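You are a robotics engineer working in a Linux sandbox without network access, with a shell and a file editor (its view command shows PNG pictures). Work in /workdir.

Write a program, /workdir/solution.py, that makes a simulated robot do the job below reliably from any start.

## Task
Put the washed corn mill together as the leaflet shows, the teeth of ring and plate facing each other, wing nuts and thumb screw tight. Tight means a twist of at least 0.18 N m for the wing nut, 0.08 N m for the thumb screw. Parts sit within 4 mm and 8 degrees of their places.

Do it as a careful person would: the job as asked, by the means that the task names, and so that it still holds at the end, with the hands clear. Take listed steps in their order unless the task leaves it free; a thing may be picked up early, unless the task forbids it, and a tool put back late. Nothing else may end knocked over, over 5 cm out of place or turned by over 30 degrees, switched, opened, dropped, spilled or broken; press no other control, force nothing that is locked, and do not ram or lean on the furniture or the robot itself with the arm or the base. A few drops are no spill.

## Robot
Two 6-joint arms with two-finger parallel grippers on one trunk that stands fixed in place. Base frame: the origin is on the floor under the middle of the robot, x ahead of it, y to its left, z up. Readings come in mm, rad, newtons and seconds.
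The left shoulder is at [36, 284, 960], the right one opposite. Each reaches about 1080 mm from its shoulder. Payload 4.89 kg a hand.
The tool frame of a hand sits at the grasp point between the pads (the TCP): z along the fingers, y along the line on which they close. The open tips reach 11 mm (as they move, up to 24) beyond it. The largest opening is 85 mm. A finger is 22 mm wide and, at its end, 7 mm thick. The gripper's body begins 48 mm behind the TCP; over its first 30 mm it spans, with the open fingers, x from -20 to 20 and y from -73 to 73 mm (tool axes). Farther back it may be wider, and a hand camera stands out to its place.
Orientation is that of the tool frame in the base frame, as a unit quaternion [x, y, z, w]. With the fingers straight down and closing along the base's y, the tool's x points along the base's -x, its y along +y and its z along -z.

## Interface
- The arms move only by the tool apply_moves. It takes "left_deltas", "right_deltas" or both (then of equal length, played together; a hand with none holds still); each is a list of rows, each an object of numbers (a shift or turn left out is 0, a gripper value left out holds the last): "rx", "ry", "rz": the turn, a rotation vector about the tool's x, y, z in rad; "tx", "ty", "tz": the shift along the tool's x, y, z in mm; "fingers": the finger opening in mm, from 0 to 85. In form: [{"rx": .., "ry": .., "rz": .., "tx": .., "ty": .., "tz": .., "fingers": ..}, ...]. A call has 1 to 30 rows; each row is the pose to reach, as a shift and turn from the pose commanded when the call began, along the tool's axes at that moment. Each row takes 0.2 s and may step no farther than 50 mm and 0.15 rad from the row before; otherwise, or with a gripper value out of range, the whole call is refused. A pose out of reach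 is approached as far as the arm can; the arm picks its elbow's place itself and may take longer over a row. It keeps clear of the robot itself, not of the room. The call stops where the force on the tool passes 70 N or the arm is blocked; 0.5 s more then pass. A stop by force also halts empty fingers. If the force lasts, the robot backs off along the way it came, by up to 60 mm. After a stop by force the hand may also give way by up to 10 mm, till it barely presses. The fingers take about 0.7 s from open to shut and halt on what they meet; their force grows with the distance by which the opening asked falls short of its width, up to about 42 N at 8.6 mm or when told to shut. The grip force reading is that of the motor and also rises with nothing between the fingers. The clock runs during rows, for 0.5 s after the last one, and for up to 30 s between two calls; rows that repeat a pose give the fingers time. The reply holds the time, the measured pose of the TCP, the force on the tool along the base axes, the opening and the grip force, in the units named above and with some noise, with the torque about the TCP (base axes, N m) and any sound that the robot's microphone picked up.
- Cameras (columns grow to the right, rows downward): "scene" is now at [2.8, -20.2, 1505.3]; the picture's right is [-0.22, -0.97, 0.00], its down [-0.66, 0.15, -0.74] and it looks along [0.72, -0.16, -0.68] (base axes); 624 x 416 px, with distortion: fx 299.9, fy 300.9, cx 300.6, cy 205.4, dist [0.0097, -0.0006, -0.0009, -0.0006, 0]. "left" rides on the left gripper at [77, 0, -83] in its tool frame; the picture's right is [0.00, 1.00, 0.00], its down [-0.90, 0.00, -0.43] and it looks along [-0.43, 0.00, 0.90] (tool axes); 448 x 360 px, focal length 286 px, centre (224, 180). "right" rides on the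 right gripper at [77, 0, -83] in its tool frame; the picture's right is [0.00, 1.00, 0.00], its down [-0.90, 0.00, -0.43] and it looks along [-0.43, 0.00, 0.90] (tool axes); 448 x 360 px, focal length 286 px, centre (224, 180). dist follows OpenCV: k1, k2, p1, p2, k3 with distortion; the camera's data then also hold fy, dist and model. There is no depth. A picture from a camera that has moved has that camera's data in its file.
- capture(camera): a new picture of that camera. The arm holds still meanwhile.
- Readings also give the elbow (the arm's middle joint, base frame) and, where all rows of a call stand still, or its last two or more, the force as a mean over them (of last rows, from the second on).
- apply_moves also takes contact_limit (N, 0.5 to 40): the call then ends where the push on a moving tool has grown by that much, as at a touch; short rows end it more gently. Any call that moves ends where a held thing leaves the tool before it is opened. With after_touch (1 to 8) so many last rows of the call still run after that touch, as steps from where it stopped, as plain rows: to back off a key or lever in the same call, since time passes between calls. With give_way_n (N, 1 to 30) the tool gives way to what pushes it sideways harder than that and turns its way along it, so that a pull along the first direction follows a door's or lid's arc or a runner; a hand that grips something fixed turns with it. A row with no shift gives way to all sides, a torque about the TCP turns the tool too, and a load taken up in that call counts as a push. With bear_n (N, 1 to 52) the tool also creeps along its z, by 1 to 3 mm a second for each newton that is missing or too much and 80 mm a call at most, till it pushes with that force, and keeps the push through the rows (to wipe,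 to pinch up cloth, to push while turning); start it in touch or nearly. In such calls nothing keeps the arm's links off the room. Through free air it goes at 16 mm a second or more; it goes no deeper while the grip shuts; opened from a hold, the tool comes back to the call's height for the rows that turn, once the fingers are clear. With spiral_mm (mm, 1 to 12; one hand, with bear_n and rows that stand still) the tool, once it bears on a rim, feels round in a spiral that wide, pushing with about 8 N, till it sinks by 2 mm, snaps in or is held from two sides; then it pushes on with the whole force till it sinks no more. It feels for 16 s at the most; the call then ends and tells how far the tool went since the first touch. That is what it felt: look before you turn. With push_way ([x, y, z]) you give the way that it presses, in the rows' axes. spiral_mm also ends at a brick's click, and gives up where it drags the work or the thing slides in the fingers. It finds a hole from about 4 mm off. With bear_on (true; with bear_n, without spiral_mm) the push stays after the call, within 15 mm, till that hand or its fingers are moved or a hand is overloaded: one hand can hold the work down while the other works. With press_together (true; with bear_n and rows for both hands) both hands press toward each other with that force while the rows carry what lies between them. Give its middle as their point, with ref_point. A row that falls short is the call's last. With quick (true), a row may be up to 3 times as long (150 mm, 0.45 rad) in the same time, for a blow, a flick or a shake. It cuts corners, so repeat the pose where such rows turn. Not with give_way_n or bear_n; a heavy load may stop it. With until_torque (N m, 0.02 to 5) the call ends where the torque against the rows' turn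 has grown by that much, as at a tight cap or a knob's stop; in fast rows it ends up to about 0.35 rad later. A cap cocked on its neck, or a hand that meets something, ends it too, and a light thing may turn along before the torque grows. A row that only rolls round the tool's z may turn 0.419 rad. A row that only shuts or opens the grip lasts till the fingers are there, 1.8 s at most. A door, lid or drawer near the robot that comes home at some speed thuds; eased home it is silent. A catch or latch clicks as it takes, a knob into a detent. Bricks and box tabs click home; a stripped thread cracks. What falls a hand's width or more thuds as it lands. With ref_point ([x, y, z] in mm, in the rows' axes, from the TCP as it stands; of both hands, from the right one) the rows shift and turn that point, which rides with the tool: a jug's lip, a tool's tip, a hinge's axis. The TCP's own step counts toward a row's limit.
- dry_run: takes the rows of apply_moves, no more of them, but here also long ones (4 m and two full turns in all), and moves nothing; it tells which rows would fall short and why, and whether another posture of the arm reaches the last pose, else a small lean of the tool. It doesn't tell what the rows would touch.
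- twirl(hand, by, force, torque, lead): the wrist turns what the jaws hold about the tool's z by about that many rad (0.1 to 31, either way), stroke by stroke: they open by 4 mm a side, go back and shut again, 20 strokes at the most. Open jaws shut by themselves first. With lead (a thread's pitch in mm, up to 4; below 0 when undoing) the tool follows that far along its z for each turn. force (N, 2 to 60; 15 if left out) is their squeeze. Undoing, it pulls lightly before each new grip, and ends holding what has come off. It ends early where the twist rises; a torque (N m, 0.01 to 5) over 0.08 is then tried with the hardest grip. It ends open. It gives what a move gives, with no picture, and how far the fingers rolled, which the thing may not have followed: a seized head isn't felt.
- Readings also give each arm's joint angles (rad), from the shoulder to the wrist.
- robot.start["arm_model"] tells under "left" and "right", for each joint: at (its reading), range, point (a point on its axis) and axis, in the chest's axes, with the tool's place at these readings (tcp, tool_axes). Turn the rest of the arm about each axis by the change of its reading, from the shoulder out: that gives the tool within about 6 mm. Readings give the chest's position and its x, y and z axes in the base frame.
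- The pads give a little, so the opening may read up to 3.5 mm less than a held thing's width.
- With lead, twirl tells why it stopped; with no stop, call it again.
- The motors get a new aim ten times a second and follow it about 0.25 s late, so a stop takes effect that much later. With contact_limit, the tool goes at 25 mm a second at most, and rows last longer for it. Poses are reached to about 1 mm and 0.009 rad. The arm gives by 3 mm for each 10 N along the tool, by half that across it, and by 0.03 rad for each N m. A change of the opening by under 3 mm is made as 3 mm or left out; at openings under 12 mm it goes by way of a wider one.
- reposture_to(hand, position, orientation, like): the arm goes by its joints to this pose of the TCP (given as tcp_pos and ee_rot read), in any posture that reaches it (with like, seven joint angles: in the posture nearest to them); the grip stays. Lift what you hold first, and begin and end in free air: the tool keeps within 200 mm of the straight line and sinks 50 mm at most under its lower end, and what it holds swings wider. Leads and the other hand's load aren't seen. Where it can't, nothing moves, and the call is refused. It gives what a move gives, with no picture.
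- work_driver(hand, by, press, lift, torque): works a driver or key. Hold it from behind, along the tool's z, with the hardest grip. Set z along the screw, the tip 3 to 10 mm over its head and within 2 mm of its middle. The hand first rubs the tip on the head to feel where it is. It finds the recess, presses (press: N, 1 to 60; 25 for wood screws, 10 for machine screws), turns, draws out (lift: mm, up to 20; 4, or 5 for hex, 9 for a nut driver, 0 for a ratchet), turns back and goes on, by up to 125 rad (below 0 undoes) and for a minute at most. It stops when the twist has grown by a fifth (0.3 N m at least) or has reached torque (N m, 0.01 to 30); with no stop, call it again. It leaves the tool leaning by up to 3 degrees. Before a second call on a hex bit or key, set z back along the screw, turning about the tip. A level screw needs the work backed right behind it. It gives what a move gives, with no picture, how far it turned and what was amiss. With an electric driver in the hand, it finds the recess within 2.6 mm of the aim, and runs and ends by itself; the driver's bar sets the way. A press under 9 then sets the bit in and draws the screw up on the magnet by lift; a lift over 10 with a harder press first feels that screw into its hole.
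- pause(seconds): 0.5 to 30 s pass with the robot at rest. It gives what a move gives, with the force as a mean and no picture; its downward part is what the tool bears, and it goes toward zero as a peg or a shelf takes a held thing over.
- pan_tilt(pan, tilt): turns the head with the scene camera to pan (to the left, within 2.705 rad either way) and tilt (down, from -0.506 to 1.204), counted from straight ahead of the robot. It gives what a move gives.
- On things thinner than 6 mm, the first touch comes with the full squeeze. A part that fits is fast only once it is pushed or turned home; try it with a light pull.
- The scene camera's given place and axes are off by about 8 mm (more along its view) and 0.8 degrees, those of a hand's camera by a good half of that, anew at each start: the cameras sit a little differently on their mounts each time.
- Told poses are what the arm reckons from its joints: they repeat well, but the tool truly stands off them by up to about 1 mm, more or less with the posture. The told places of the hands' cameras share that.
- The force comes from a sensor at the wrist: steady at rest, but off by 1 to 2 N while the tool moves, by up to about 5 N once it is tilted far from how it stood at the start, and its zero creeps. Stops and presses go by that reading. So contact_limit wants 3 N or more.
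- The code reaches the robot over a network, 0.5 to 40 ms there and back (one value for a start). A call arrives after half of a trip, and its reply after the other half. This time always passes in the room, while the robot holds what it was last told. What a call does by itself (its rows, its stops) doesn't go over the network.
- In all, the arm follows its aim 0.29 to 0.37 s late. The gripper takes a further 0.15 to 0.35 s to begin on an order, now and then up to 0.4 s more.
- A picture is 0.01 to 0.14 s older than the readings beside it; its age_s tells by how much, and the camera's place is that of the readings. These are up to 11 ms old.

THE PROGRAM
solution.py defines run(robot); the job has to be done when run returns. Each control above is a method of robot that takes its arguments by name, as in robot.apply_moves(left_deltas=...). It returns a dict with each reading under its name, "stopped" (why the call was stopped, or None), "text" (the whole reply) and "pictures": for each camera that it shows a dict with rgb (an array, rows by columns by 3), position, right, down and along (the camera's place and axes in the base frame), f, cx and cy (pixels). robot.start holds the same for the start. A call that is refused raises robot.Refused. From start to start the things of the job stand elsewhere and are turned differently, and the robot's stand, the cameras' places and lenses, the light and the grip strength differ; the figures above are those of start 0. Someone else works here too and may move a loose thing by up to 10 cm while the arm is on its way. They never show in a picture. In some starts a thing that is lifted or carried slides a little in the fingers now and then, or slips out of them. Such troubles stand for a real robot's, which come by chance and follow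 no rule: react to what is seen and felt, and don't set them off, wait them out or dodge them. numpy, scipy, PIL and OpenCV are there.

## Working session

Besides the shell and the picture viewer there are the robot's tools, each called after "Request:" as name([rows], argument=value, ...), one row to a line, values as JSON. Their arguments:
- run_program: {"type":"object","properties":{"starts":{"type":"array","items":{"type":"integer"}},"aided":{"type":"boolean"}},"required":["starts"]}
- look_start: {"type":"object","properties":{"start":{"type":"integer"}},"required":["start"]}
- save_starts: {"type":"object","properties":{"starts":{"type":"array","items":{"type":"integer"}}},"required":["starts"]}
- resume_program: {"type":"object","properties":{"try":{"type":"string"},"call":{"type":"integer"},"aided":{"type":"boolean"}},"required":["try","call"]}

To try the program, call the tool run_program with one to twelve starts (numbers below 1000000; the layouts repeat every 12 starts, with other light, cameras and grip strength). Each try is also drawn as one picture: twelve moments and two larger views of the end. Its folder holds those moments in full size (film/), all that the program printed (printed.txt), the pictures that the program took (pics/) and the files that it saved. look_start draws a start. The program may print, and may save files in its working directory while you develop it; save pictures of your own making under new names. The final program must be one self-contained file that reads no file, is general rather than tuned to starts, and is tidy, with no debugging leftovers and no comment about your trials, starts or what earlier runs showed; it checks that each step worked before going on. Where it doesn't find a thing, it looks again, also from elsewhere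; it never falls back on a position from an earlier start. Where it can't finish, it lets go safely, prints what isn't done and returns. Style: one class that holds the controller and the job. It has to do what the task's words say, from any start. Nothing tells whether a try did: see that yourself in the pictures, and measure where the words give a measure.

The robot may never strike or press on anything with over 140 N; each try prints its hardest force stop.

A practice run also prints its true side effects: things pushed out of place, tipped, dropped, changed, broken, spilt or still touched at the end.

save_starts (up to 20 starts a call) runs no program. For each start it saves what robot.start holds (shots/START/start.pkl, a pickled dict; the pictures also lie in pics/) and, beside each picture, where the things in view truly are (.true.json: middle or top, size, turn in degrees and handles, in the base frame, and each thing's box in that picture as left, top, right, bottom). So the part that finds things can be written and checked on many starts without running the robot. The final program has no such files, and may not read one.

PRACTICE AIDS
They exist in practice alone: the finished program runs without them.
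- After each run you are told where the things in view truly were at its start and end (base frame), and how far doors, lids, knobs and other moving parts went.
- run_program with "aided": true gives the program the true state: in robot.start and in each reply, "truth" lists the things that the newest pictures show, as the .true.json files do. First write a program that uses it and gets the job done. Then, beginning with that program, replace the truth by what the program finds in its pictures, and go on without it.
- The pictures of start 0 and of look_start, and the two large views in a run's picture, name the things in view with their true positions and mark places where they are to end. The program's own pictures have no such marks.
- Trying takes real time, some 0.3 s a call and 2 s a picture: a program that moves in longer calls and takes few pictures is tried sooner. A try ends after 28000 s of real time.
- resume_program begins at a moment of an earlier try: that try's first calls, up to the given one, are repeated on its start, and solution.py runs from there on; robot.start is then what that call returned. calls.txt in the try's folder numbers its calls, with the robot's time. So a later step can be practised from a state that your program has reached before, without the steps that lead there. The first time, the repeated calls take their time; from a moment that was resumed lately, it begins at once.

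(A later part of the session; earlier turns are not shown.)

```bash
cd /workdir && cat src/c_arm.py
```

```text
# ------------------------------------------------------------------------------------------ arms
# Joint vectors hold the six joints that move. The left arm is the mirror image of the right one.

ARM_BASE = np.array([60.0, -420.0, 960.0])
UPPER_ARM, FOREARM, SIDE_STEP, WRIST_LINK, HAND_LENGTH = 425.0, 392.0, 134.0, 100.0, 242.0
JOINT_LOW = np.array([-2.0, -1.5, 0.16, -1.05, -2.85, -2.98])
JOINT_HIGH = np.array([2.0, 1.9, 2.7, 4.66, 2.85, 2.98])
JOINT_WEIGHT = np.array([1.5, 1.5, 1.0, 0.6, 0.6, 0.3])
STRAIGHT_WRIST = 0.22  # with the fifth joint nearer to zero, a tool pose leaves the posture open
SIDES = (1, -1)
FINGERS_DOWN = np.diag([-1.0, 1.0, -1.0])
MIRROR = {"right": np.eye(4), "left": np.diag([1.0, -1.0, 1.0, 1.0])}
CAMERA_MOUNT = frame((-0.4305, 0, 0.9026), (-0.9026, 0, -0.4305), (76.5, 0, -84.0))
OPEN = 85.0
JOINT_LEVER = np.array([700.0, 600.0, 400.0, 280.0, 250.0, 100.0])
FOLDED = np.array([-0.7, -0.5, 2.1, 1.6, 1.57, 0.0])  # out of the head camera's sight
TRUNK = (np.array([(-150, -560, 0), (-150, -90, 0)]), np.array([(190, 560, 830), (90, 90, 1650)]))
TRAVEL_MARGIN = 14.0
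TRAVEL_HEIGHT = TABLE_TOP + 90  # above every loose part, wherever it may have been put
CARRY_HEIGHT = TABLE_TOP + 40  # a load is kept low, where a fall does little harm


def arm_chain(hand, joints):
    """The tool's pose, and the points that the arm's links run through."""
    swivel, lift, elbow, pitch, yaw, roll = joints
    at_elbow = UPPER_ARM * np.array([np.sin(lift), 0, np.cos(lift)])
    at_wrist = at_elbow + FOREARM * np.array([np.sin(lift + elbow), 0, np.cos(lift + elbow)])
    wrist = spin(1, lift + elbow - pitch)
    axes = wrist @ spin(0, np.pi / 2 - yaw) @ spin(2, -roll) @ FINGERS_DOWN
    last = at_wrist + SIDE_STEP * Y + WRIST_LINK * wrist[:, 0]
    points = [138 * Y, at_elbow + 138 * Y, at_elbow + 7 * Y, at_wrist + 7 * Y,
              at_wrist + SIDE_STEP * Y, last, last + 110 * axes[:, 2]]
    base = MIRROR[hand] @ pose(spin(2, swivel), ARM_BASE)
    return base @ pose(axes, last + HAND_LENGTH * axes[:, 2]) @ MIRROR[hand], apply(base, points)


def postures_for(hand, tools, side):
    """The joints for an array of tool poses, with the wrist bent to one side (1 or -1), and
    whether the arm can take them."""
    mirror = np.diag(MIRROR[hand]).astype(tools.dtype)
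    x, y, z, tcp = (tools[..., :3, :] * mirror * mirror[:3, None]).T
    wrist = [tcp[n] - HAND_LENGTH * z[n] - float(ARM_BASE[n]) for n in range(3)]
    out = np.maximum(np.hypot(wrist[0], wrist[1]), SIDE_STEP)
    swivel = np.arctan2(wrist[1], wrist[0]) - np.arcsin(SIDE_STEP / out)
    cos, sin = np.cos(swivel), np.sin(swivel)
    yaw = side * np.arccos(np.clip(cos * z[1] - sin * z[0], -1, 1))
    slope = np.arctan2(-side * (cos * z[0] + sin * z[1]), -side * z[2])
    level, steep = np.cos(slope), np.sin(slope)
    ahead, up = np.sqrt(out ** 2 - SIDE_STEP ** 2) - WRIST_LINK * level, wrist[2] + WRIST_LINK * steep
    bend = np.clip((ahead ** 2 + up ** 2 - UPPER_ARM ** 2 - FOREARM ** 2) / (2 * UPPER_ARM * FOREARM), -1, 1)
    elbow = np.arccos(bend)
    lift = np.arctan2(ahead, up) - np.arctan2(FOREARM * np.sin(elbow), UPPER_ARM + FOREARM * bend)
    along_x, along_y = (level * (cos * axis[0] + sin * axis[1]) - steep * axis[2] for axis in (x, y))
    joints = np.array([swivel, lift, elbow, wrap(lift + elbow - slope - 1.8) + 1.8, yaw,
                       np.arctan2(along_y, -along_x)]).T
    return joints, (np.all((joints > JOINT_LOW) & (joints < JOINT_HIGH), axis=-1)
                    & (out > SIDE_STEP + 20) & (np.abs(yaw) > STRAIGHT_WRIST))


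def joints_for(hand, tool, side=1):
    joints, possible = postures_for(hand, tool, side)
    return joints if possible else None


def arm_ball_table():
    """Balls that cover the arm: their middles as blends of the chain's points, and their radii."""
    links = ((0, 0.125, 1, 8, 70), (1, 0.33, 1, 3, 86), (2, 0.06, 0.94, 15, 58),  # link, from, to, count, radius
             (2, 1, 1, 1, 70), (3, -0.18, 1, 7, 60), (4, -0.18, 1, 6, 52), (5, -0.18, 0.95, 6, 43))
    knots = np.eye(7)
    balls = [((1 - share) * knots[link] + share * knots[link + 1], radius)
             for link, *shares, radius in links for share in np.linspace(*shares)]
    return np.array([b[0] for b in balls]), np.array([b[1] for b in balls], float)


ARM_BLEND, ARM_RADII = arm_ball_table()
LONG_LINKS = slice(0, 29)  # the balls of the upper arm and forearm, which the hand can fold onto


def arm_points(hand, joints):
    tool, chain = arm_chain(hand, joints)
    return np.vstack([ARM_BLEND @ chain, apply(tool, [-20 * Z])])


FOLDED_ARMS = {hand: arm_points(hand, FOLDED) for hand in HANDS}


def tip_reach(opening):
    """How far the finger tips stand beyond the TCP at an opening."""
    return np.sqrt(57.5 ** 2 - (opening / 2 - 5.6) ** 2) - 33.0


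PADS = [0, 7]  # their numbers among the hand's boxes


def hand_boxes(narrow, wide):
    """Boxes (low and high corners, tool frame) round the hand between two openings."""
    inner, outer = narrow / 2, wide / 2
    long, short = tip_reach(max(narrow, 11.0)), tip_reach(wide)
    finger = [((-11, inner, short - 38), (11, outer + 8, long)),
              ((-8, inner + 6, short - 38), (8, outer + 14, long - 17)),
              ((-19.5, inner + 1, short - 58), (19.5, outer + 20, long - 36)),
              ((-14, inner + 8, short - 60), (14, outer + 31, long - 42)),
              ((-19.5, max(inner - 14, 0), -95), (19.5, outer + 20, long - 53)),
              ((-14, 20, -80), (14, max(outer + 31, 48 + 0.6 * outer), long - 57)),
              ((-14, 20, -95), (14, max(outer + 31, 61 + 0.2 * outer), long - 72))]
    other = [((low[0], -high[1], low[2]), (high[0], -low[1], high[2])) for low, high in finger]
    body = [((-25, -43, -92), (25, 43, -62)), ((-29, -43, -145), (29, 43, -86)),
            ((-39, -30, -145), (39, 30, -86)), ((-53, -18, -121), (-30, 18, -78)),
            ((30, -20, -127), (101, 20, -74))]
    boxes = np.array(finger + other + body, float)
    return boxes[:, 0], boxes[:, 1]


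OPEN_HAND, SHUT_HAND = hand_boxes(OPEN, OPEN), hand_boxes(0, 0)


def other(hand):
    return HANDS[hand == "left"]


def effort(start, goal):
    """A measure of the way between two postures; passing the straight wrist counts extra."""
    return np.abs(goal - start) @ JOINT_WEIGHT + 1.5 * (start[4] * goal[4] < 0)


def strain(joints):
    """A cost for postures near the joints' ends, the stretched elbow or the straight wrist."""
    to_ends = np.minimum(joints - JOINT_LOW, JOINT_HIGH - joints)
    to_straight = np.abs(joints[..., 4]) - STRAIGHT_WRIST
    return 5 * (np.maximum(0.3 - to_ends, 0).sum(axis=-1) + np.maximum(0.3 - to_straight, 0))


def legs(start, goal):
    """The postures of a joint move; through the straight wrist only the fifth joint turns."""
    if start[4] * goal[4] > 0:
        return [start, goal]
    before = start + (goal - start) * start[4] / (start[4] - goal[4])
    after = before.copy()
    after[4] = 0.3 * np.sign(goal[4])
    before[4] = -after[4]
    return [start, before, after, goal]


def sweep(hand, start, goal, step):
    """Tool poses, one for each row, along a straight line in joint space. The last one comes twice,
    so that the arm does not cut the corner there."""
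    flips = start[4] * goal[4] < 0
    for count in itertools.count(7 if flips else 1, 2 if flips else 1):
        tools = [arm_chain(hand, joints)[0] for joints in np.linspace(start, goal, count + 1)]
        steps = np.array([six_of(inverse(a) @ b) for a, b in itertools.pairwise(tools)])
        if (norm(steps[:, :3]).max() < step and norm(steps[:, 3:]).max() < 0.135
                and np.abs(goal - start).max() / count < 0.2):
            return tools[1:] + tools[-1:]


def line(start, goal, step, turn_step=0.13):
    """Tool poses, one for each row, along a straight line."""
    six = six_of(inverse(start) @ goal)
    count = int(max(norm(six[:3]) / step, norm(six[3:]) / turn_step)) + 1
    return [start @ small_move(six * share) for share in np.arange(1, count + 1) / count]


def polyline(waypoints, step):
    return [tool for start, goal in itertools.pairwise(waypoints) for tool in line(start, goal, step)]


def finger_poses(opening):
    """The two fingers in the tool frame; a finger's origin is at the tip of its gripping face."""
    tip = shift((0, opening / 2, tip_reach(opening)))
    return tip, turn(np.pi * Z) @ tip


FINGER = solid([block((-11.4, 11.4), (-0.3, 7), (-38, 0.4), "black"),
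                slab(0, (-7.5, 7.5), [(6, -2), (9, -2), (14, -20), (16, -45), (6, -45)], "black"),
                slab(0, (-20, 20), [(1, -39), (18, -36), (60, -62), (60, -90), (-8, -90)], "black")])


# ---------------------------------------------------------------------------------------- grasps

ROOM_TO_OPEN = 10.0  # the fingers come and go this much wider than the part
LEAST_GAP, AMPLE_GAP = 0.5, 6.0
CARRY_COST = 4.0  # what one more carry costs by itself
PATIENCE = 36  # so many steps are spent on one part at the most
AWKWARD = 8.0  # a carry that costs more is done only where nothing easier is found
OVER_THE_WINGS = 18.0  # the lift that takes the finger tips off a nut or screw
PLAY = 38 * DEG  # how far loose fingers turn before they take the wings along
STROKE = np.pi + PLAY
PECKS = [np.zeros(2)] + sorted(1.2 * np.array(list(itertools.product(range(-4, 5), range(-2, 3)))),
                               key=lambda offset: norm(offset / (1.6, 1)))[:25]
SLIDES = [shift((x, 0, z)) @ turn(tip * Y, 15 * Z) for x, z, tip in
          itertools.product((-6, 0, 6), (-5, 0, 5), (-0.25, 0, 0.25))]


def gap_to(boxes, points):
    """The least distance between the hand's boxes and points in the tool frame."""
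    return box_distance(points[:, None], *boxes).min()


def grasps_of(kind):
    """The ways to hold a part: its pose in the tool frame, with what goes with that."""
    grasps = []
    for place in kind.grips:
        square = frame(np.cross(place.across, Y if abs(place.across[1]) < 0.9 else X),
                       place.across, place.at)
        asides = np.unique(place.play * np.array([-1, -0.6, 0, 0.6, 1] if place.play > 3 else [-1, 0, 1]))
        flips = (0,) if kind.round and not place.at[0] and place.across is X else (0, np.pi)
        for flip, roll in itertools.product(flips, np.arange(0, 360, 10 if place.rough else 5) * DEG):
            turned = square @ turn(roll * Y) @ turn(flip * Z)
            for aside, depth in itertools.product(asides, (2.5, 4.5, 7, 11)):
                tool = turned @ shift((aside, 0, depth - tip_reach(place.width)))
                grasps.append(SimpleNamespace(held=inverse(tool), tool=tool, grip=place, sound=None,
                                              cost=place.cost + (aside / 8) ** 2 + 10 / depth))
    return grasps


def with_grasps(kind, grasps):
    """Notes grasps in a kind, also as arrays."""
    kind.grasps = grasps
    kind.tools = np.float32([grasp.tool for grasp in grasps])
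    kind.widths = np.array([grasp.grip.width for grasp in grasps])
    kind.rough = np.array([grasp.grip.rough for grasp in grasps])
    kind.costs = np.float32([grasp.cost for grasp in grasps])
    return kind


def is_sound(kind, grasp):
    """Whether only the pads touch the part in a grasp."""
    if grasp.sound is None:
        width = grasp.grip.width
        gaps = box_distance(apply(grasp.held, kind.coarse)[:, None],
                            *hand_boxes(width, width + ROOM_TO_OPEN)).min(axis=0)
        grasp.sound = bool(gaps[PADS].min() > -0.7 and np.delete(gaps, PADS).min() > 1.5)
    return grasp.sound


def distrust(kind, failed, by):
    """Makes the grasps dearer that are like one that has failed."""
    kind.costs[(kind.widths == failed.grip.width)
               & (kind.tools[:, :3, 2] @ failed.tool[:3, 2] > np.cos(15 * DEG))] += by


def lies_low(kind, where):
    """Whether a part lies so flat that the finger tips have to go right down to the table."""
    return kind.name in ("wing nut", "thumb screw") and abs(where[2, 1]) > 0.8 and where[2, 3] < TABLE_TOP + 24


def alike(kind, where, any_turn=False):
    """The poses that are as good as a given one."""
    if kind.round and abs(where[2, 2]) < 0.999:
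        where = frame(where[:3, 2], Z, where[:3, 3])
    angles = np.arange(24) * 15 * DEG if kind.round or any_turn else [0]
    twins = kind.twins[:1] if any_turn else kind.twins
    return [where @ twin @ turn(angle * Z) for twin in twins for angle in angles]


def tipping(kind, where, up):
    """The angle by which a part has to be tipped for one of its directions to point up."""
    ups = [twin[:3, :3].T @ where[2, :3] for twin in kind.twins]
    if kind.round:
        return min(abs(angle_between(up, Z) - angle_between(now, Z)) for now in ups)
    return min(angle_between(up, now) for now in ups)


def unfinished(source, up):
    """What it costs to leave a part with a side up from which no way on is known."""
    return 60 + 15 * (tipping(source.kind, source.poses[0], up) < 0.5) + 5 * angle_between(up, source.kind.rests[0])


def nearest_alike(part, goal, where):
    """Of the poses that are as good as the goal, the one that is least turned from a given one."""
    goal = max((goal @ twin for twin in part.kind.twins), key=lambda option: option[:3, 2] @ where[:3, 2])
    if part.kind.round or part.thread:
        return pose((turn(swing(where[:3, 2], goal[:3, 2])) @ where)[:3, :3], goal[:3, 3])
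    return goal


def site_for(kind, poses, out, most_lean=100 * DEG, floor=TABLE_TOP):
    """A place where a part is taken or put, in one of several poses, and the shift that frees it.

    Its entries pair a grasp with a pose. For each hand, entry and wrist side `costs` holds what the
    posture costs, and for each entry `gaps` holds the room that the hand has there at the most.
    """
    if kind.grasps is None:
        with_grasps(kind, grasps_of(kind))
    heights = np.float32(poses)[:, 2] @ kind.tools
    gaps = heights[..., 3] - floor
    for width in np.unique(kind.widths):
        corners = corners_of(*hand_boxes(width, width + ROOM_TO_OPEN))
        corners = np.float32(corners[ConvexHull(corners).vertices])
        gaps[kind.widths == width] += (heights[kind.widths == width, :, :3] @ corners.T).min(axis=2)
    grasp_of, pose_of = np.nonzero((gaps > LEAST_GAP) & (-heights[..., 2] > np.cos(most_lean)))
    tools = np.float32(poses)[pose_of, :3] @ kind.tools[grasp_of]
    leaning = 1.5 * np.arccos(np.clip(-tools[:, 2, 2], -1, 1)) ** 2
    costs = np.full((2, len(tools), 2), np.inf, np.float32)
    for hand, side in itertools.product(range(2), range(2)):
        joints, possible = postures_for(HANDS[hand], tools, SIDES[side])
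        costs[hand, possible, side] = leaning[possible] + strain(joints[possible]) + 0.7 * side
    return SimpleNamespace(kind=kind, poses=poses, out=out, grasp_of=grasp_of, pose_of=pose_of, tools=tools,
                           costs=costs, gaps=gaps[grasp_of, pose_of], measured=set(), visits={},
                           starts=np.searchsorted(grasp_of, np.arange(len(kind.grasps) + 1)))


def crowding(gaps):
    """The cost of having little room round the hand."""
    return np.where(gaps < LEAST_GAP, np.inf, 6 / (np.clip(gaps, 0, AMPLE_GAP) + 1) - 6 / (AMPLE_GAP + 1))


def least_costs(site):
    """For each hand and grasp: what a visit to a site costs at least."""
    costs = np.full((2, len(site.starts) - 1), np.inf, np.float32)
    used = np.diff(site.starts) > 0
    costs[:, used] = np.minimum.reduceat(np.minimum(*site.costs.T).T + crowding(site.gaps),
                                         site.starts[:-1][used], axis=1)
    return costs


def best_entry(site, hand, grasp):
    """The least cost of a visit with a hand and a grasp, and the index (hand, entry, side)."""
    entries = slice(*site.starts[grasp:grasp + 2])
    costs = site.costs[hand, entries] + crowding(site.gaps[entries])[:, None]
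    entry, side = divmod(int(costs.argmin()), 2)
    return costs[entry, side], (hand, entries.start + entry, side)


def similar_entries(site, entry, points, within):
    """The entries at which points of the tool frame are near to where they are at a given one."""
    entries = np.arange(len(site.tools))
    for number, point in enumerate(np.float32([(*point, 1) for point in points])):
        places = (site.tools[entries] if number else site.tools).reshape(-1, 4) @ point
        offsets = places.reshape(-1, 3) - site.tools[entry] @ point
        entries = entries[np.einsum("ij,ij->i", offsets, offsets) < within ** 2]
    return entries
```

```bash
cd /workdir && cat src/d_vision.py
```

```text
# ---------------------------------------------------------------------------------------- vision

LIKE_ENOUGH, PLAINLY_LIKE = 0.17, 0.33  # likenesses
SHOWN_ENOUGH, STILL_THERE = 0.25, 0.37  # shares of an outline


def make_view(data):
    """A picture without distortion, with its camera."""
    matrix = np.array([[data["f"], 0, data["cx"] - 0.5],
                       [0, data.get("fy", data["f"]), data["cy"] - 0.5], [0, 0, 1]])
    rgb = np.asarray(data["rgb"], np.float32)
    if data.get("dist") is not None:
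        rgb = cv2.undistort(rgb, matrix, np.asarray(data["dist"], float))
    axes = Rotation.from_matrix(np.c_[data["right"], data["down"], data["along"]]).as_matrix()
    return SimpleNamespace(image=cv2.GaussianBlur(rgb, (0, 0), 0.6), matrix=matrix,
                           pose=pose(axes, data["position"]), hand=None, known=None)


def pixels_of(view, seen):
    """The pixels of points that are given in the camera's frame."""
    seen = seen @ view.matrix.T
    return seen[..., :2] / np.maximum(seen[..., 2:], 1.0)


def project(view, points):
    return pixels_of(view, (points - view.pose[:3, 3]) @ view.pose[:3, :3])


def in_picture(view, pixels, border=3):
    size = np.array(view.image.shape[1::-1])
    return np.all((pixels > border) & (pixels < size - 1 - border), axis=-1)


def sample(image, pixels):
    """An image's values at an array (rows by columns by 2) of pixels."""
    return cv2.remap(image, pixels.astype(np.float32), None, cv2.INTER_LINEAR,
                     borderMode=cv2.BORDER_REPLICATE)


def behind_fingers(view, seen):
    """Which points, given in a hand camera's frame, its own fingers hide."""
    points, eye = apply(view.mount, seen), view.mount[:3, 3]
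    hidden = np.zeros(len(seen), bool)
    for finger in finger_poses(view.opening):
        local = inverse(finger)
        hidden |= hidden_by(FINGER, apply(local, eye), apply(local, points))
    return hidden


def outline(view, shape, seen_at, blockers=(), most=400):
    """The visible edges of a solid at a pose in the camera's frame: points, tangents, lengths."""
    eye = inverse(seen_at)[:3, 3]
    facing = np.einsum("ijk,ik->ij", shape.normals, eye - shape.points) > 0
    index = np.nonzero((facing[:, 0] != facing[:, 1]) | (shape.sharp & facing[:, 0]) | shape.rim)[0]
    index = index[in_picture(view, pixels_of(view, apply(seen_at, shape.points[index])))]
    stride = len(index) // (2 * most) + 1
    index = index[::stride]
    index = index[~hidden_by(shape, eye, shape.points[index])]
    seen = apply(seen_at, shape.points[index])
    hidden = behind_fingers(view, seen) if view.hand else seen[:, 2] < 0
    for blocker, where in blockers:
        local = inverse(where) @ view.pose
        hidden |= hidden_by(blocker, local[:3, 3], apply(local, seen))
    index, seen = index[~hidden], seen[~hidden]
    pixels = pixels_of(view, seen)
    along = pixels_of(view, seen + shape.tangents[index] @ seen_at[:3, :3].T) - pixels
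    return SimpleNamespace(points=shape.points[index], pixels=pixels,
                           normals=unit(along)[:, ::-1] * (1, -1),
                           lengths=norm(along) * shape.lengths[index] * stride)


def edges_across(view, marks, reach):
    """For each outline point: the offsets of the picture's edges across it, and their strengths."""
    offsets = np.arange(-np.ceil(reach) - 2, np.ceil(reach) + 3)
    profile = sample(view.image, marks.pixels[:, None] + offsets[:, None] * marks.normals[:, None])
    change, colour = profile[:, 2:] - profile[:, :-2], profile[:, 2:] + profile[:, :-2] + 40
    brighter = np.einsum("ijk,ijk->ij", change, unit(colour))
    slope = np.sqrt(np.maximum(9 * norm(change) ** 2 - 8 * brighter ** 2, 1e-6))
    before, peak, after = slope[:, :-2], slope[:, 1:-1], slope[:, 2:]
    is_peak = (peak >= before) & (peak > after)
    between = 0.5 * (before - after) / np.where(is_peak, before - 2 * peak + after, -np.inf)
    contrast = (2 * peak / norm(colour[:, 1:-1])) ** 2
    return offsets[2:-2] + between, is_peak * contrast / (contrast + 0.16 ** 2)


def edge_support(view, marks, spread=0.8):
    """For each outline point: how well the picture shows an edge there, from 0 to 1."""
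    if not len(marks.points):
        return np.zeros(0)
    offsets, strengths = edges_across(view, marks, 2.5 * spread)
    return (strengths * np.exp(-0.5 * (offsets / spread) ** 2)).max(axis=1)


def note_known(view, items):
    """Notes in a view the outlines of solids that are known to be there."""
    marks = [outline(view, shape, inverse(view.pose) @ where, items[:n] + items[n + 1:], most=2000)
             for n, (shape, where) in enumerate(items)]
    pixels = np.vstack([m.pixels for m in marks])
    if len(pixels) >= 6:
        view.known = cKDTree(pixels), np.vstack([m.normals for m in marks])


def telling_lengths(view, marks):
    """The lengths of outline points; zero where a known solid has an edge there anyway."""
    if view.known is None or not len(marks.points):
        return marks.lengths
    tree, normals = view.known
    distance, index = tree.query(marks.pixels, k=6)
    across = np.einsum("ijk,ik->ij", tree.data[index] - marks.pixels[:, None], marks.normals)
    parallel = np.abs(np.einsum("ijk,ik->ij", normals[index], marks.normals)) > 0.9
    return marks.lengths * ~np.any((distance < 4) & (np.abs(across) < 1.3) & parallel, axis=1)


def tally(shape, where, views, blockers=()):
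    """The length of a solid's outline that pictures show as edges, and its whole length."""
    shown = whole = 0.0
    for view in views:
        marks = outline(view, shape, inverse(view.pose) @ where, blockers)
        lengths = telling_lengths(view, marks)
        shown, whole = shown + edge_support(view, marks) @ lengths, whole + lengths.sum()
    return shown, whole


def support(shape, where, views, blockers=(), expected=0.0):
    """The share of a solid's outline, or of an expected length, that pictures show as edges."""
    shown, whole = tally(shape, where, views, blockers)
    return shown / (max(whole, expected) + 10)


def fit_edges(sightings, doubt, spreads, start=0.0):
    """Adjusts parameters until outlines lie on the pictures' edges.

    A sighting is a view, a solid, a function from the parameters to the solid's pose in the
    camera's frame, and the things that may hide it. The parameters are zero, give or take
    their doubt. The search narrows through the spreads (pixels).
    """
    doubt = np.asarray(doubt, float)
    scaled = start / doubt
    for spread in spreads:
        rows = []
        for view, shape, place, blockers in sightings:
            marks = outline(view, shape, place(scaled * doubt), blockers)
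            if len(marks.points) < 5:
                continue
            nudged = [pixels_of(view, apply(place((scaled + nudge) * doubt), marks.points))
                      for nudge in 1e-3 * np.eye(len(doubt))]
            slopes = np.einsum("pij,ij->ip", nudged - marks.pixels, marks.normals) / 1e-3
            rows.append((slopes, marks.lengths, *edges_across(view, marks, 2.5 * spread + 1)))
        if not rows:
            break
        slopes, lengths, offsets, strengths = map(np.concatenate, zip(*rows))
        step = np.zeros(len(doubt))
        for _ in range(8):
            misses = offsets - (slopes @ step)[:, None]
            odds = strengths ** 2 * np.exp(-0.5 * (misses / spread) ** 2)
            odds *= (lengths / (odds.sum(axis=1) + 0.1) / (8 * spread ** 2))[:, None]
            step = np.linalg.solve(slopes.T * odds.sum(axis=1) @ slopes + np.eye(len(doubt)),
                                   slopes.T @ (odds * offsets).sum(axis=1) - scaled)
        scaled += step
    return scaled * doubt


def grid_of(*ranges):
    return np.stack(np.meshgrid(*ranges, indexing="ij"), axis=-1)


def find_bench(view, cell=6.0):
    """Matches the pattern of the pale boards on the table. Gives its likeness and the bench."""
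    floor = grid_of(np.arange(0, 1700, cell), np.arange(-1400, 1400, cell), [TABLE_TOP + 8])[:, :, 0]
    pixels = project(view, floor)
    red, green, blue = np.log(sample(view.image, pixels) + 8).transpose(2, 0, 1)
    pine = np.minimum(green - blue, 0.6) + green - red + 0.15 * green
    pine = np.clip(pine - cv2.GaussianBlur(pine, (0, 0), 40 / cell), -0.1, 0.1) / 0.1
    pine *= in_picture(view, pixels)
    steps = np.arange(-70, 71) * cell
    around, best = grid_of(steps, steps), (-1, None)
    low, high = np.transpose(FLOORS, (2, 0, 1))[:, :, :2]
    for yaw in np.arange(-80, 81, 2) * DEG:
        local = around @ spin(2, yaw)[:2, :2]
        beyond = box_distance(local[:, :, None], low, high).min(axis=2)
        pattern = (np.abs(beyond) < 24) * -np.sign(beyond).astype(np.float32)
        likeness = cv2.matchTemplate(pine, pattern, cv2.TM_CCORR) / np.abs(pattern).sum()
        row, column = np.unravel_index(likeness.argmax(), likeness.shape)
        if likeness.max() > best[0]:
            best = likeness.max(), pose(spin(2, yaw), floor[row + 70, column + 70] - 8 * Z)
    return best


def find_leaflet(views, bench):
    """The pose of the mill's leaflet in the bench frame: where its frame is white against dark."""
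    along, up = np.linspace(-195, 195, 14), np.linspace(15, 280, 8)
    rim = np.array([(0, y, z) for y in along for z in (0, 297)]
                   + [(0, y, z) for y in (-210, 210) for z in up])
    inward = 7 * (np.sign(np.clip(rim, (0, -200, 10), (0, 200, 290)) - rim))
    feet = grid_of(np.arange(80, 380, 6), np.arange(-420, -100, 6), [0]).reshape(-1, 1, 3)
    whites, best = [np.log(view.image.min(axis=2) + 8) for view in views], (-np.inf, None)
    for yaw in np.arange(-34, 35, 2) * DEG:
        leaning = turn(yaw * Z) @ turn(LEAFLET_LEAN * Y)
        edges = [apply(bench, feet + apply(leaning, edge)) for edge in (rim + inward, rim - inward)]
        contrast = 0.0
        for view, white in zip(views, whites):
            inside, outside = (project(view, edge) for edge in edges)
            step = np.clip(sample(white, inside) - sample(white, outside), -0.3, 0.3)
            contrast = contrast + (step * in_picture(view, inside)).mean(axis=1)
        if contrast.max() > best[0]:
            best = contrast.max(), shift(feet[contrast.argmax(), 0]) @ leaning
    return best[1]


def cover(view, corner_sets, grow=0):
    """The mask of the pixels that convex bodies, given by their corners, take up."""
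    mask = np.zeros(view.image.shape[:2], np.uint8)
    for corners in corner_sets:
        seen = apply(inverse(view.pose), corners)
        if seen[:, 2].max() > 20:
            pixels = np.clip(pixels_of(view, np.maximum(seen, (-np.inf, -np.inf, 20))), -9e3, 9e3)
            cv2.fillConvexPoly(mask, cv2.convexHull(pixels.round().astype(np.int32)), 1)
    return cv2.dilate(mask, np.ones((2 * grow + 1,) * 2, np.uint8)) > 0


def bodies(shape, where):
    return [apply(where, piece.corners) for piece in shape.pieces]


def read_paints(view, bench, room):
    """Notes in a view where loose parts can show, and how much each pixel looks like a paint."""
    tiles = grid_of(np.arange(-276, 300, 100), np.arange(-532, 500, 100), [0]).reshape(-1, 1, 3)
    hiding = [apply(inverse(local), corners_of(low[None], high[None]))
              for local, low, high in list(zip(*room))[2:6]]
    fingers = [c for finger in finger_poses(view.opening) for c in bodies(FINGER, view.tool @ finger)]
    view.table = cover(view, apply(bench, tiles + BOX_CORNERS * (100, 100, 0)))
    view.table &= ~cover(view, [apply(bench, corners) for corners in hiding] + fingers, 2)
    view.free = view.table & ~cover(view, [apply(bench, piece.corners) for piece in MILL.pieces + STANDS.pieces
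                                           if piece.middle[2] > 25 or piece.paint != "pine"], 2)
    red, green, blue = np.log(view.image + 6).transpose(2, 0, 1)
    ruddy, golden = red - green, green - blue
    wood = view.free & (red - blue > 0.15) & (green > 3.7) & (ruddy < 0.5)
    wood_ruddy, wood_golden, wood_light = (
        [np.median(channel[wood]) for channel in (ruddy, golden, green)] if wood.sum() > 2000
        else (0.25, 0.3, 4.7))
    yellow = golden - ruddy - min(wood_golden - wood_ruddy, 0.17)
    grey = (0.55 * (wood_ruddy + wood_golden) - ruddy - golden) / 0.1
    glint = np.minimum((0.4 * wood_ruddy - ruddy) / 0.04, (yellow - 0.1) / 0.06)
    paints = {"steel": grey,
              "iron": np.maximum(grey, np.minimum((wood_light - 0.7 - green) / 0.2, grey + 2.5)),
              "nylon": np.minimum(grey, (green - wood_light + 0.1) / 0.2),
              "brass": np.maximum((yellow - 0.33) / 0.1, glint),
              "red": np.minimum((ruddy - wood_ruddy - 0.14) / 0.08, (-yellow - 0.05) / 0.06)}
    paints = {paint: np.minimum(value, (golden + 0.25) / 0.1) for paint, value in paints.items()}
    paints["blue"] = (-0.2 - golden) / 0.15
    view.paints = {paint: np.clip(0.5 + 0.5 * value, 0, 1).astype(np.float32)
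                   for paint, value in paints.items()}


def mask_known(view, items):
    """Masks known solids in a view. In front of them only a vivid paint not their own still tells."""
    view.free &= ~cover(view, [body for item in items for body in bodies(*item)], 2)
    for paint in ("brass", "red", "blue"):
        own = [apply(where, piece.corners) for shape, where in items
               for piece in shape.pieces if piece.paint == paint]
        view.free |= view.table & (view.paints[paint] > 0.7) & ~cover(view, own, 3)


def evidence(view, kind):
    """Per pixel: 1 where it has one of a part's paints, -1 where not, 0 where that can't be told."""
    painted = np.max([view.paints[paint] for paint in kind.paints], axis=0)
    return (2 * painted - 1) * view.free


def likely_spots(kind, views, places, count, possible=True):
    """Where, in a grid of places, most of a part's main paint shows."""
    total, weights, rows = 0.0, 0.2, places.reshape(len(places), -1, 3)
    for view in views:
        pixels = project(view, rows)
        weight = sample(view.free.astype(np.float32), pixels) * in_picture(view, pixels)
        weight *= unit(view.pose[:3, 3] - rows)[..., 2] ** 4
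        total, weights = total + weight * sample(view.paints[kind.paint], pixels), weights + weight
    blur = kind.shape.radius / 3 / norm(places[1, 0, 0] - places[0, 0, 0])
    heat, spots = gaussian_filter((total / weights).reshape(places.shape[:3]), blur) * possible, []
    while len(spots) < count and heat.max() > 0.06:
        spots.append(places[np.unravel_index(heat.argmax(), heat.shape)])
        heat[norm(places - spots[-1]) < min(1.3 * kind.shape.radius, 55)] = 0
    return spots


def best_views(views, spot, radius, count=3):
    """Near, steep and unhindered views of a spot that differ in their direction."""
    around = spot + grid_of(*[np.linspace(-0.7, 0.7, 5) * radius] * 2, [0])[:, :, 0]
    if not views:
        return []
    sights, worth = unit([view.pose[:3, 3] - spot for view in views]), []
    for view, sight in zip(views, sights):
        pixels = project(view, around)
        shown = np.mean(sample(view.free.astype(np.float32), pixels) * in_picture(view, pixels))
        worth.append(shown ** 2 * sight[2] / norm(view.pose[:3, 3] - spot) ** 2 * (shown > 0.35))
    worth, chosen = np.array(worth), []
    while len(chosen) < count and worth.max() > 0:
        chosen.append(views[worth.argmax()])
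        worth *= np.minimum(norm(sights - sights[worth.argmax()]), 0.5)
    return chosen


def floor_under(bench, points):
    """The height of the table or board under each point."""
    low, high = np.transpose(FLOORS, (2, 0, 1))
    over = box_distance(apply(inverse(bench), points)[..., None, :2], low[:, :2], high[:, :2]) < 0
    return bench[2, 3] + (over * high[:, 2]).max(axis=-1)


def set_on_floor(kind, where, bench):
    points = apply(where, kind.points)
    return shift((floor_under(bench, points) - points[:, 2]).max() * Z) @ where


def resting(kind, up, yaw, spot, bench):
    """A part's pose as it lies at a spot with one of its directions pointing up."""
    where = shift(spot) @ turn(yaw * Z) @ turn(swing(up, Z)) @ shift(-kind.shape.middle)
    return set_on_floor(kind, where, bench)


def difference(kind, a, b):
    """How far a part's rim moves from one pose to another, turns that don't show left aside."""
    middle = kind.shape.middle
    axes = slice(2, 3) if kind.round else slice(0, 3)
    turned = min(norm(((a @ twin)[:3, axes] - b[:3, axes]).T).max() for twin in kind.twins)
    return norm(apply(a, middle) - apply(b, middle)) + turned * kind.shape.radius


def distinct(kind, poses, count):
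    """The first so many poses that differ from those before them."""
    chosen = []
    for where in poses:
        if len(chosen) == count:
            break
        if all(difference(kind, where, known) > 0.33 * kind.shape.radius for known in chosen):
            chosen.append(where)
    return chosen


def patch_of(view, kind, places, cell):
    """For a grid of places: how much it speaks for a pose that the part's silhouette covers them."""
    pixels = project(view, places)
    soft = cv2.GaussianBlur(evidence(view, kind) + np.float32(0.35) * view.free, (0, 0), 0.4 * cell)
    return (sample(soft, pixels) + 0.05) * in_picture(view, pixels)


def guesses(kind, spot, views, bench, count):
    """Resting poses near a spot whose silhouettes best cover the part's paints."""
    cell, half = kind.cell, int(1.3 * kind.shape.radius / kind.cell)
    steps = np.arange(-half - half // 2, half + half // 2 + 1) * cell
    floor = spot + grid_of(steps, steps, [0])[:, :, 0]
    patches, found = [patch_of(view, kind, floor, cell) for view in views], []
    for up in kind.rests:
        yaws = 1 if kind.round and abs(up[2]) > 0.99 else 60 if kind.shape.radius > 65 else 24
        for yaw in np.arange(yaws) * 2 * np.pi / yaws:
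            where, covered = resting(kind, up, yaw, spot, bench), 0.0
            for view, patch in zip(views, patches):
                eye = view.pose[:3, 3]
                rays = apply(where, kind.points) - eye
                cells = (eye - spot + rays * (spot[2] - eye[2]) / rays[:, 2:])[:, :2] / cell
                silhouette = np.zeros((2 * half + 1,) * 2, np.float32)
                silhouette[tuple(np.clip(cells + half + 0.5, 0, 2 * half).astype(int).T)] = 1
                covered = covered + cv2.matchTemplate(patch, silhouette, cv2.TM_CCORR)
            row, column = np.unravel_index(covered.argmax(), covered.shape)
            found.append((covered.max(), up, yaw, floor[row + half, column + half]))
    return distinct(kind, (resting(kind, *lie, bench) for covered, *lie in
                           sorted(found, key=by_score, reverse=True) if covered > 0), count)


def tumbled_guesses(kind, spot, views, bench, count):
    """Like the guesses, but in any tilt. Random poses are shaken ever more gently, and the better
    ones are kept."""
    random, radius, height = np.random.default_rng(0), kind.shape.radius, spot[2] - bench[2, 3]
    cell = kind.cell * np.sqrt(len(kind.coarse) / 110)
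    points = np.float32(thin_out(kind.points - kind.shape.middle, 0.8 * cell).T)
    half = int(2 * radius / cell)
    square = grid_of(*[np.arange(-half, half + 1) * cell] * 2, [0])[:, :, 0]
    screens = [frame(spot - view.pose[:3, 3], view.pose[:3, 1], spot) for view in views]
    patches = [patch_of(view, kind, apply(screen, square), cell) for view, screen in zip(views, screens)]

    def covered(axes, offsets):
        cloud = np.float32(axes) @ points + np.float32(offsets)[..., None]
        lowest = height + cloud[:, 2].min(axis=1)
        total = -3 * (np.abs(lowest - np.clip(lowest, -1, BOARD_TOP if height < PERCHED else np.inf))
                      + np.maximum(norm(offsets) - radius, 0))
        for view, screen, patch in zip(views, screens, patches):
            local = np.float32(screen[:3, :3].T) @ cloud
            cells = local[:, :2] / (cell + local[:, 2:] * cell / norm(spot - view.pose[:3, 3]))
            cells = np.clip(cells + half + 0.5, 0, 2 * half).astype(int)
            silhouettes = np.zeros((len(cloud), *patch.shape), np.float32)
            silhouettes[np.arange(len(cloud))[:, None], cells[:, 0], cells[:, 1]] = 1
            total += np.tensordot(silhouettes, np.float32(patch))
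        return total

    axes = Rotation.from_quat(random.normal(size=(300, 4))).as_matrix()
    offsets, scores = np.zeros((300, 3)), np.full(300, -np.inf)
    for shake in np.geomspace(0.3, 0.03, 60):
        trial = (Rotation.from_rotvec(random.normal(size=offsets.shape) * shake).as_matrix() @ axes,
                 offsets + random.normal(size=offsets.shape) * shake * radius * 0.6)
        tried = covered(*trial)
        better = tried > scores
        axes[better], offsets[better], scores[better] = trial[0][better], trial[1][better], tried[better]
        kept = np.argsort(-scores)[:max(int(0.93 * len(scores)), 30)]
        axes, offsets, scores = axes[kept], offsets[kept], scores[kept]
    return distinct(kind, (pose(turned, spot + offset) @ shift(-kind.shape.middle)
                           for turned, offset in zip(axes, offsets)), count)


def fit_pose(shape, where, views, doubt, spreads, blockers=(), pivot=None):
    """Adjusts a solid's pose to pictures. The doubt is along and about the pivot's axes."""
    pivot = shift(apply(where, shape.middle)) if pivot is None else pivot
    rest = inverse(pivot) @ where

    def place(x, view):
        return inverse(view.pose) @ pivot @ small_move(x) @ rest

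    sightings = [(view, shape, partial(place, view=view), blockers) for view in views]
    return pivot @ small_move(fit_edges(sightings, doubt, spreads)) @ rest


def stripes(kind, where, view):
    """How plainly the face of ring or plate that is turned to a camera shows teeth, 0 to 1."""
    front = apply(inverse(where), view.pose[:3, 3])[2] > 0
    angles = np.arange(192) * 2 * np.pi / 192
    circle = np.c_[24.5 * np.cos(angles), 24.5 * np.sin(angles), np.full(192, 6.6 * front)]
    light = np.log(sample(view.image, project(view, apply(where, circle))[None])[0, :, 1] + 20)
    waves = np.abs((np.diff(light, append=light[0]) * np.exp(24j * angles)).reshape(6, -1).mean(axis=1))
    return float(np.clip(np.median(waves) / 0.03 - 0.3, 0, 1))


def ends_shown(shape, where, views, blockers):
    """How well pictures show the two ends of a shaft, 0 to 1."""
    shown, whole = 3.0, 6.0
    for view in views:
        marks = outline(view, shape, inverse(view.pose) @ where, blockers)
        lengths = marks.lengths * (np.abs(marks.points[:, 2]) > 0.9 * shape.radius)
        shown, whole = shown + edge_support(view, marks, 1.2) @ lengths, whole + lengths.sum()
    return shown / whole


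def likeness(kind, where, views, blockers=()):
    """How well a part at a pose explains pictures, by edges, paint, teeth and the ends of a shaft."""
    middle = apply(where, kind.shape.middle)
    shared, total, teeth = 0.0, 1.0, []
    for view in views:
        scale = view.matrix[0, 0] / norm(view.pose[:3, 3] - middle)
        own = np.zeros(view.free.shape, np.uint8)
        pixels = project(view, apply(where, skin(kind.shape)))
        own[tuple(pixels[in_picture(view, pixels)].round().astype(int).T[::-1])] = 1
        own = cv2.morphologyEx(own, cv2.MORPH_CLOSE, np.ones((5, 5), np.uint8))
        around = cv2.dilate(own, np.ones((2 * int(10 * scale) + 1,) * 2, np.uint8)) * view.free > 0
        painted, masked, own = (evidence(view, kind)[around] + 1) / 2, own[~around].sum(), own[around] > 0
        shared, total = shared + 2 * painted[own].sum(), total + own.sum() + painted.sum() + 0.4 * masked
        facing = unit(view.pose[:3, 3] - middle) @ where[:3, 2] * kind.teeth
        if abs(facing) > 0.4:
            teeth.append(abs(stripes(kind, where, view) - (facing < 0)))
    return (support(kind.shape, where, views, blockers) * shared / total
            * (0.5 + 0.5 * np.mean(teeth) if teeth else 1)
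            * (0.6 + 0.7 * ends_shown(kind.shape, where, views, blockers) if kind.name == "auger" else 1))


def spreads_for(shape):
    return (3, 2, 1.2, 0.8) if shape.radius < 25 else (5, 3, 2, 1.2, 0.8)


def recognise(kind, spot, views, bench, blockers, count=4, hunches=()):
    """The likeness and the pose of a part that is supposed to lie at a spot."""
    views, best = best_views(views, spot, kind.shape.radius), (0.0, None)
    for where in list(hunches) + guesses(kind, spot, views, bench, count) if views else ():
        lean = min(0.15, 4 / kind.shape.radius)
        where = fit_pose(kind.shape, where, views, (4, 4, 2, lean, lean, 0.2), spreads_for(kind.shape), blockers)
        best = max(best, (likeness(kind, where, views, blockers), where), key=by_score)
    return best


def settle(kind, starts, views, blockers, rate, shakes, flips=()):
    """The best rated pose that fits lead to: from some starts, then from the best one turned end
    for end about some of its axes, and shaken."""
    random, shape = np.random.default_rng(0), kind.shape
    doubt = [0.06 * shape.radius + 2] * 3 + [0.15] * 3

    def fitted(start):
        where = fit_pose(shape, start, views, doubt, spreads_for(shape), blockers)
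        return rate(where), where

    best = max(map(fitted, starts), key=by_score)
    heart = np.mean([piece.middle for piece in shape.pieces], axis=0)
    best = max([best] + [fitted(best[1] @ turn(np.pi * axis, heart)) for axis in flips], key=by_score)
    for _ in range(shakes):
        middle = shift(apply(best[1], shape.middle))
        shaken = middle @ small_move(random.normal(size=6) * doubt * random.uniform(0.3, 1.2))
        best = max(best, fitted(shaken @ inverse(middle) @ best[1]), key=by_score)
    return best


def recognise_tumbled(kind, spot, views, bench, blockers, hunches=()):
    """The likeness and the pose of a part that may lean or hang anyhow at a spot."""
    views = best_views(views, spot, kind.shape.radius)
    if not views:
        return 0.0, None
    rate = partial(likeness, kind, views=views, blockers=blockers)
    best = settle(kind, [*hunches, *tumbled_guesses(kind, spot, views, bench, 6)], views, blockers, rate, 10, (X, Y, Z))
    if kind.name == "auger":
        slid = [best[1] @ shift(along * Z) @ turn(flip * X) for along in range(-24, 25, 6) for flip in (0, np.pi)]
        best = settle(kind, slid, views, blockers, rate, 4)
    return best
```

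```bash
cd /workdir && cat src/e_motion.py
```

```text
class Setback(Exception):
    """A step did not come out as it should."""


class Mishap(Setback):
    """A part has slipped or was moved, through no fault of the plan."""


class MillAssembler:
    """Moves the arms, finds the parts and puts them together."""

    def __init__(self, robot):
        self.robot = robot
        self.state = dict(robot.start)
        self.random = np.random.default_rng(0)
        self.aim = {hand: self.tool(hand) for hand in HANDS}
        self.told_mount = {hand: inverse(self.tool(hand))
                           @ make_view(robot.start["pictures"][hand]).pose for hand in HANDS}
        self.mount = dict(self.told_mount)
        self.hands = []
        self.parts = leaflet_steps()
        self.doubted = []
        self.hold = None
        self.bench = None
        self.room = None
        self.cloud = None
        self.tall_things = None

    # ------------------------------------------------------------------------------- readings

    def tool(self, hand):
        return pose(Rotation.from_quat(self.state[hand + "_ee_rot"]).as_matrix(),
                    self.state[hand + "_tcp_pos"])

    def joints(self, hand):
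        return np.delete(self.state[hand + "_joint angles"], 2)

    def side(self, hand):
        return 1 if self.joints(hand)[4] > 0 else -1

    def opening(self, hand):
        return float(np.clip(self.state[hand + "_gripper_width"], 0, OPEN + 0.5))

    def force(self, hand):
        return np.array(self.state[hand + "_contact_force"], float)

    def torque(self, hand):
        return np.array(self.state[hand + "_ft_torque"], float)

    # ------------------------------------------------------------------------------ clearance

    def room_distance(self, points):
        frames, low, high = self.room
        frames = frames @ inverse(self.bench)
        local = points @ frames[:, :3, :3].transpose(0, 2, 1) + frames[:, None, :3, 3]
        return box_distance(local, low[:, None], high[:, None]).min(axis=0)

    def arm_leeway(self, hand, tool, chain, margin=15.0):
        """How much nearer an arm may come to the robot, the room or the things."""
        balls = ARM_BLEND @ chain
        ends = apply(tool, [(0, 0, 0), (0, 45, -55), (0, -45, -55), (77, 0, -95)])
        others = (FOLDED_ARMS[other(hand)] if self.bench is not None
                  else arm_points(other(hand), self.joints(other(hand))))
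        leeway = min(gap_to(OPEN_HAND, (balls[LONG_LINKS] - tool[:3, 3]) @ tool[:3, :3]) - 68,
                     norm(np.vstack([balls, ends])[:, None] - others).min() - 190,
                     box_distance(np.vstack([balls[11:], ends])[:, None], *TRUNK).min() - 90)
        if self.bench is None:
            return leeway
        return min(leeway, np.min(self.room_distance(balls) - ARM_RADII) - 12,
                   np.min(self.cloud.query(balls, distance_upper_bound=110)[0] - ARM_RADII) - margin)

    def points_clearance(self, points, enough):
        return min(enough, self.room_distance(points).min(),
                   self.cloud.query(points, distance_upper_bound=enough)[0].min())

    def nearest_to_hand(self, tool, boxes, enough):
        """The hand's distance from the room and the things, up to what is enough, and the point
        of a thing that is so near, if any."""
        low, high = boxes
        least, culprit = min(enough, self.room_distance(apply(tool, corners_of(low, high))).min()), None
        middles, radii = apply(tool, (low + high) / 2), norm(high - low) / 2 + enough
        near = self.cloud.query(middles, distance_upper_bound=radii.max())[0] < radii
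        for box in np.nonzero(near)[0]:
            if least < 0:
                break
            points = self.cloud.data[self.cloud.query_ball_point(middles[box], radii[box])]
            gaps = box_distance((points - tool[:3, 3]) @ tool[:3, :3], low[box], high[box])
            if gaps.min() < least:
                least, culprit = gaps.min(), points[gaps.argmin()]
        return least, culprit

    def hand_clearance(self, tool, boxes, enough):
        return self.nearest_to_hand(tool, boxes, enough)[0]

    def may_travel(self, hand, joints, opening, load=None, margin=TRAVEL_MARGIN):
        """Whether a posture lies in free air. The load is given as points in the tool frame."""
        tool, chain = arm_chain(hand, joints)
        if self.arm_leeway(hand, tool, chain) < 0:
            return False
        if self.bench is None:
            return True
        boxes = hand_boxes(opening, opening)
        lowest = (TRAVEL_HEIGHT if load is None else CARRY_HEIGHT) + margin - TRAVEL_MARGIN
        if apply(tool, corners_of(*boxes))[:, 2].min() < lowest:
            return False
        if load is not None:
            points = apply(tool, load)
            if points[:, 2].min() < lowest or self.points_clearance(points, margin) < margin:
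                return False
        return self.hand_clearance(tool, boxes, margin) >= margin

    # ---------------------------------------------------------------------------------- moves

    def send(self, hand, tools, fingers=None, **options):
        """Plays tool poses as rows. Tells whether the hand got to the last one."""
        for first in range(0, len(tools), 30):
            rows = [dict(zip(("tx", "ty", "tz", "rx", "ry", "rz"),
                             six_of(inverse(self.aim[hand]) @ tool).round(5).tolist()))
                    for tool in tools[first:first + 30]]
            if fingers is not None:
                rows[0]["fingers"] = float(np.clip(fingers, 0, OPEN))
            self.state = self.robot.apply_moves(**{hand + "_deltas": rows}, **options)
            if self.state["stopped"] or any(words in self.state["text"] for words in ("out of reach", "leant")):
                self.aim[hand] = self.aim_after_stop(hand, tools[first:first + 30])
                return False
            self.aim[hand] = tools[first + len(rows) - 1]
        if apart(self.aim[hand], self.tool(hand)) > 8:
            self.aim[hand] = self.tool(hand)
            return False
        return True

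    def aim_after_stop(self, hand, tools):
        """After a touch the commanded pose lies on the rows' line, else it is the measured one."""
        tool = self.tool(hand)
        if "on the row's line" not in self.state["text"]:
            return tool
        aim = min(polyline([self.aim[hand]] + tools, 0.2), key=lambda there: apart(there, tool))
        return aim if apart(aim, tool) < 8 else tool

    def follow(self, hand, waypoints, step=20.0, **options):
        """Moves the tool in straight lines."""
        return self.send(hand, polyline([self.aim[hand]] + waypoints, step), **options)

    def set_fingers(self, hand, opening):
        self.send(hand, [self.aim[hand]], fingers=opening)

    def load(self, hand):
        """Points of the part that a hand holds, in its tool frame."""
        if self.hold is None or self.hold.hand != hand:
            return None
        return apply(self.hold.held, self.hold.part.kind.coarse)

    def leg_is_clear(self, hand, start, goal):
        opening, load = self.opening(hand), self.load(hand)
        for a, b in itertools.pairwise(legs(start, goal)):
            count = int(np.abs(b - a) @ JOINT_LEVER / 25) + 2
            for share in self.random.permutation(np.linspace(0, 1, count)[1:]):
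                if not self.may_travel(hand, a + share * (b - a), opening, load):
                    return False
        return True

    def route(self, hand, start, goal):
        """Postures from start to goal with clear legs between them, grown from both ends."""
        if self.leg_is_clear(hand, start, goal):
            return [start, goal]
        trees = [[start]], [[goal]]
        for attempt in range(500):
            grown, facing = trees[attempt % 2], trees[1 - attempt % 2]
            path = grown[self.random.integers(len(grown))]
            via = path[-1] + self.random.normal(size=6) * (0.1 + attempt / 400) / JOINT_WEIGHT ** 0.5
            via[1:3] += (FOLDED[1:3] - via[1:3]) * self.random.uniform(0, 0.5)
            via = np.clip(via, JOINT_LOW, JOINT_HIGH)
            if abs(via[4]) < 0.3 or not self.leg_is_clear(hand, path[-1], via):
                continue
            grown.append(path + [via])
            nearest = min(facing, key=lambda p: effort(p[-1], via))
            if self.leg_is_clear(hand, nearest[-1], via):
                whole = grown[-1] + nearest[::-1]
                return self.shortened(hand, whole[::-1] if attempt % 2 else whole)
        return None

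    def shortened(self, hand, path):
        for skip in range(len(path) - 1, 1, -1):
            if self.leg_is_clear(hand, path[0], path[skip]):
                return path[:1] + self.shortened(hand, path[skip:])
        return path if len(path) < 3 else path[:1] + self.shortened(hand, path[1:])

    def risk(self, tools, load):
        """For each tool pose: how bad it would be if the load fell from there."""
        middle = (load.min(axis=0) + load.max(axis=0)) / 2
        points = np.array(tools)[:, :3] @ np.r_[middle, 1]
        local = apply(inverse(self.bench), points)
        beside = self.tall_things.query(points[:, :2])[0] - min(norm(load - middle).max(), 50)
        astray = np.maximum(box_distance(local[:, :2], *SAFE_AREA), 0)
        return (local[:, 2] / 130) ** 2 + np.clip(4 - beside / 5, 0, 6) + np.minimum(astray / 30, 6) ** 2

    def made_safer(self, hand, path, load):
        """Bends a loaded arm's path toward where a fall would do little harm."""
        def risk(postures):
            return sum(30 + np.abs(b - a) @ JOINT_LEVER * self.risk(
                [arm_chain(hand, joints)[0] for joints in np.linspace(a, b, 7)], load).mean()
                for leg in itertools.pairwise(postures) for a, b in itertools.pairwise(legs(*leg)))

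        least = risk(path)
        for _ in range(300):
            first = self.random.integers(len(path) - 1)
            last = min(first + self.random.integers(1, 4), len(path) - 1)
            near = self.random.dirichlet(np.ones(last + 1 - first)) @ path[first:last + 1]
            tool = shift(self.random.normal(size=3) * (90, 60, 40)) @ arm_chain(hand, near)[0]
            via = joints_for(hand, tool, 1 if near[4] > 0 else -1)
            if via is None or abs(via[4]) < 0.3:
                continue
            trial = path[:first + 1] + [via] + path[last:]
            if (risk(trial) < least and self.leg_is_clear(hand, path[first], via)
                    and self.leg_is_clear(hand, via, path[last])):
                path, least = trial, risk(trial)
        return path

    def travel(self, hand, goal):
        """Takes the arm to a posture through free air. Tells whether it got there."""
        load = self.load(hand)
        for _ in range(3):
            path = self.route(hand, self.joints(hand), goal)
            if path is None:
                print("  no route", self.joints(hand), goal, [self.may_travel(hand, j, self.opening(hand), self.load(hand)) for j in (self.joints(hand), goal)])  #DBG
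                return False
            if load is not None:
                path = self.made_safer(hand, path, load)
            tools = [tool for leg in itertools.pairwise(path) for a, b in itertools.pairwise(legs(*leg))
                     for tool in sweep(hand, a, b, 44 if load is None else 28)]
            if self.send(hand, line(self.aim[hand], tools[0], 48, 0.145) + tools[1:]):
                self.aim[hand] = tools[-1] @ small_move(0.5 * six_of(inverse(tools[-1]) @ self.tool(hand)))
                return True
            if self.state["stopped"]:
                return False
        return False
```

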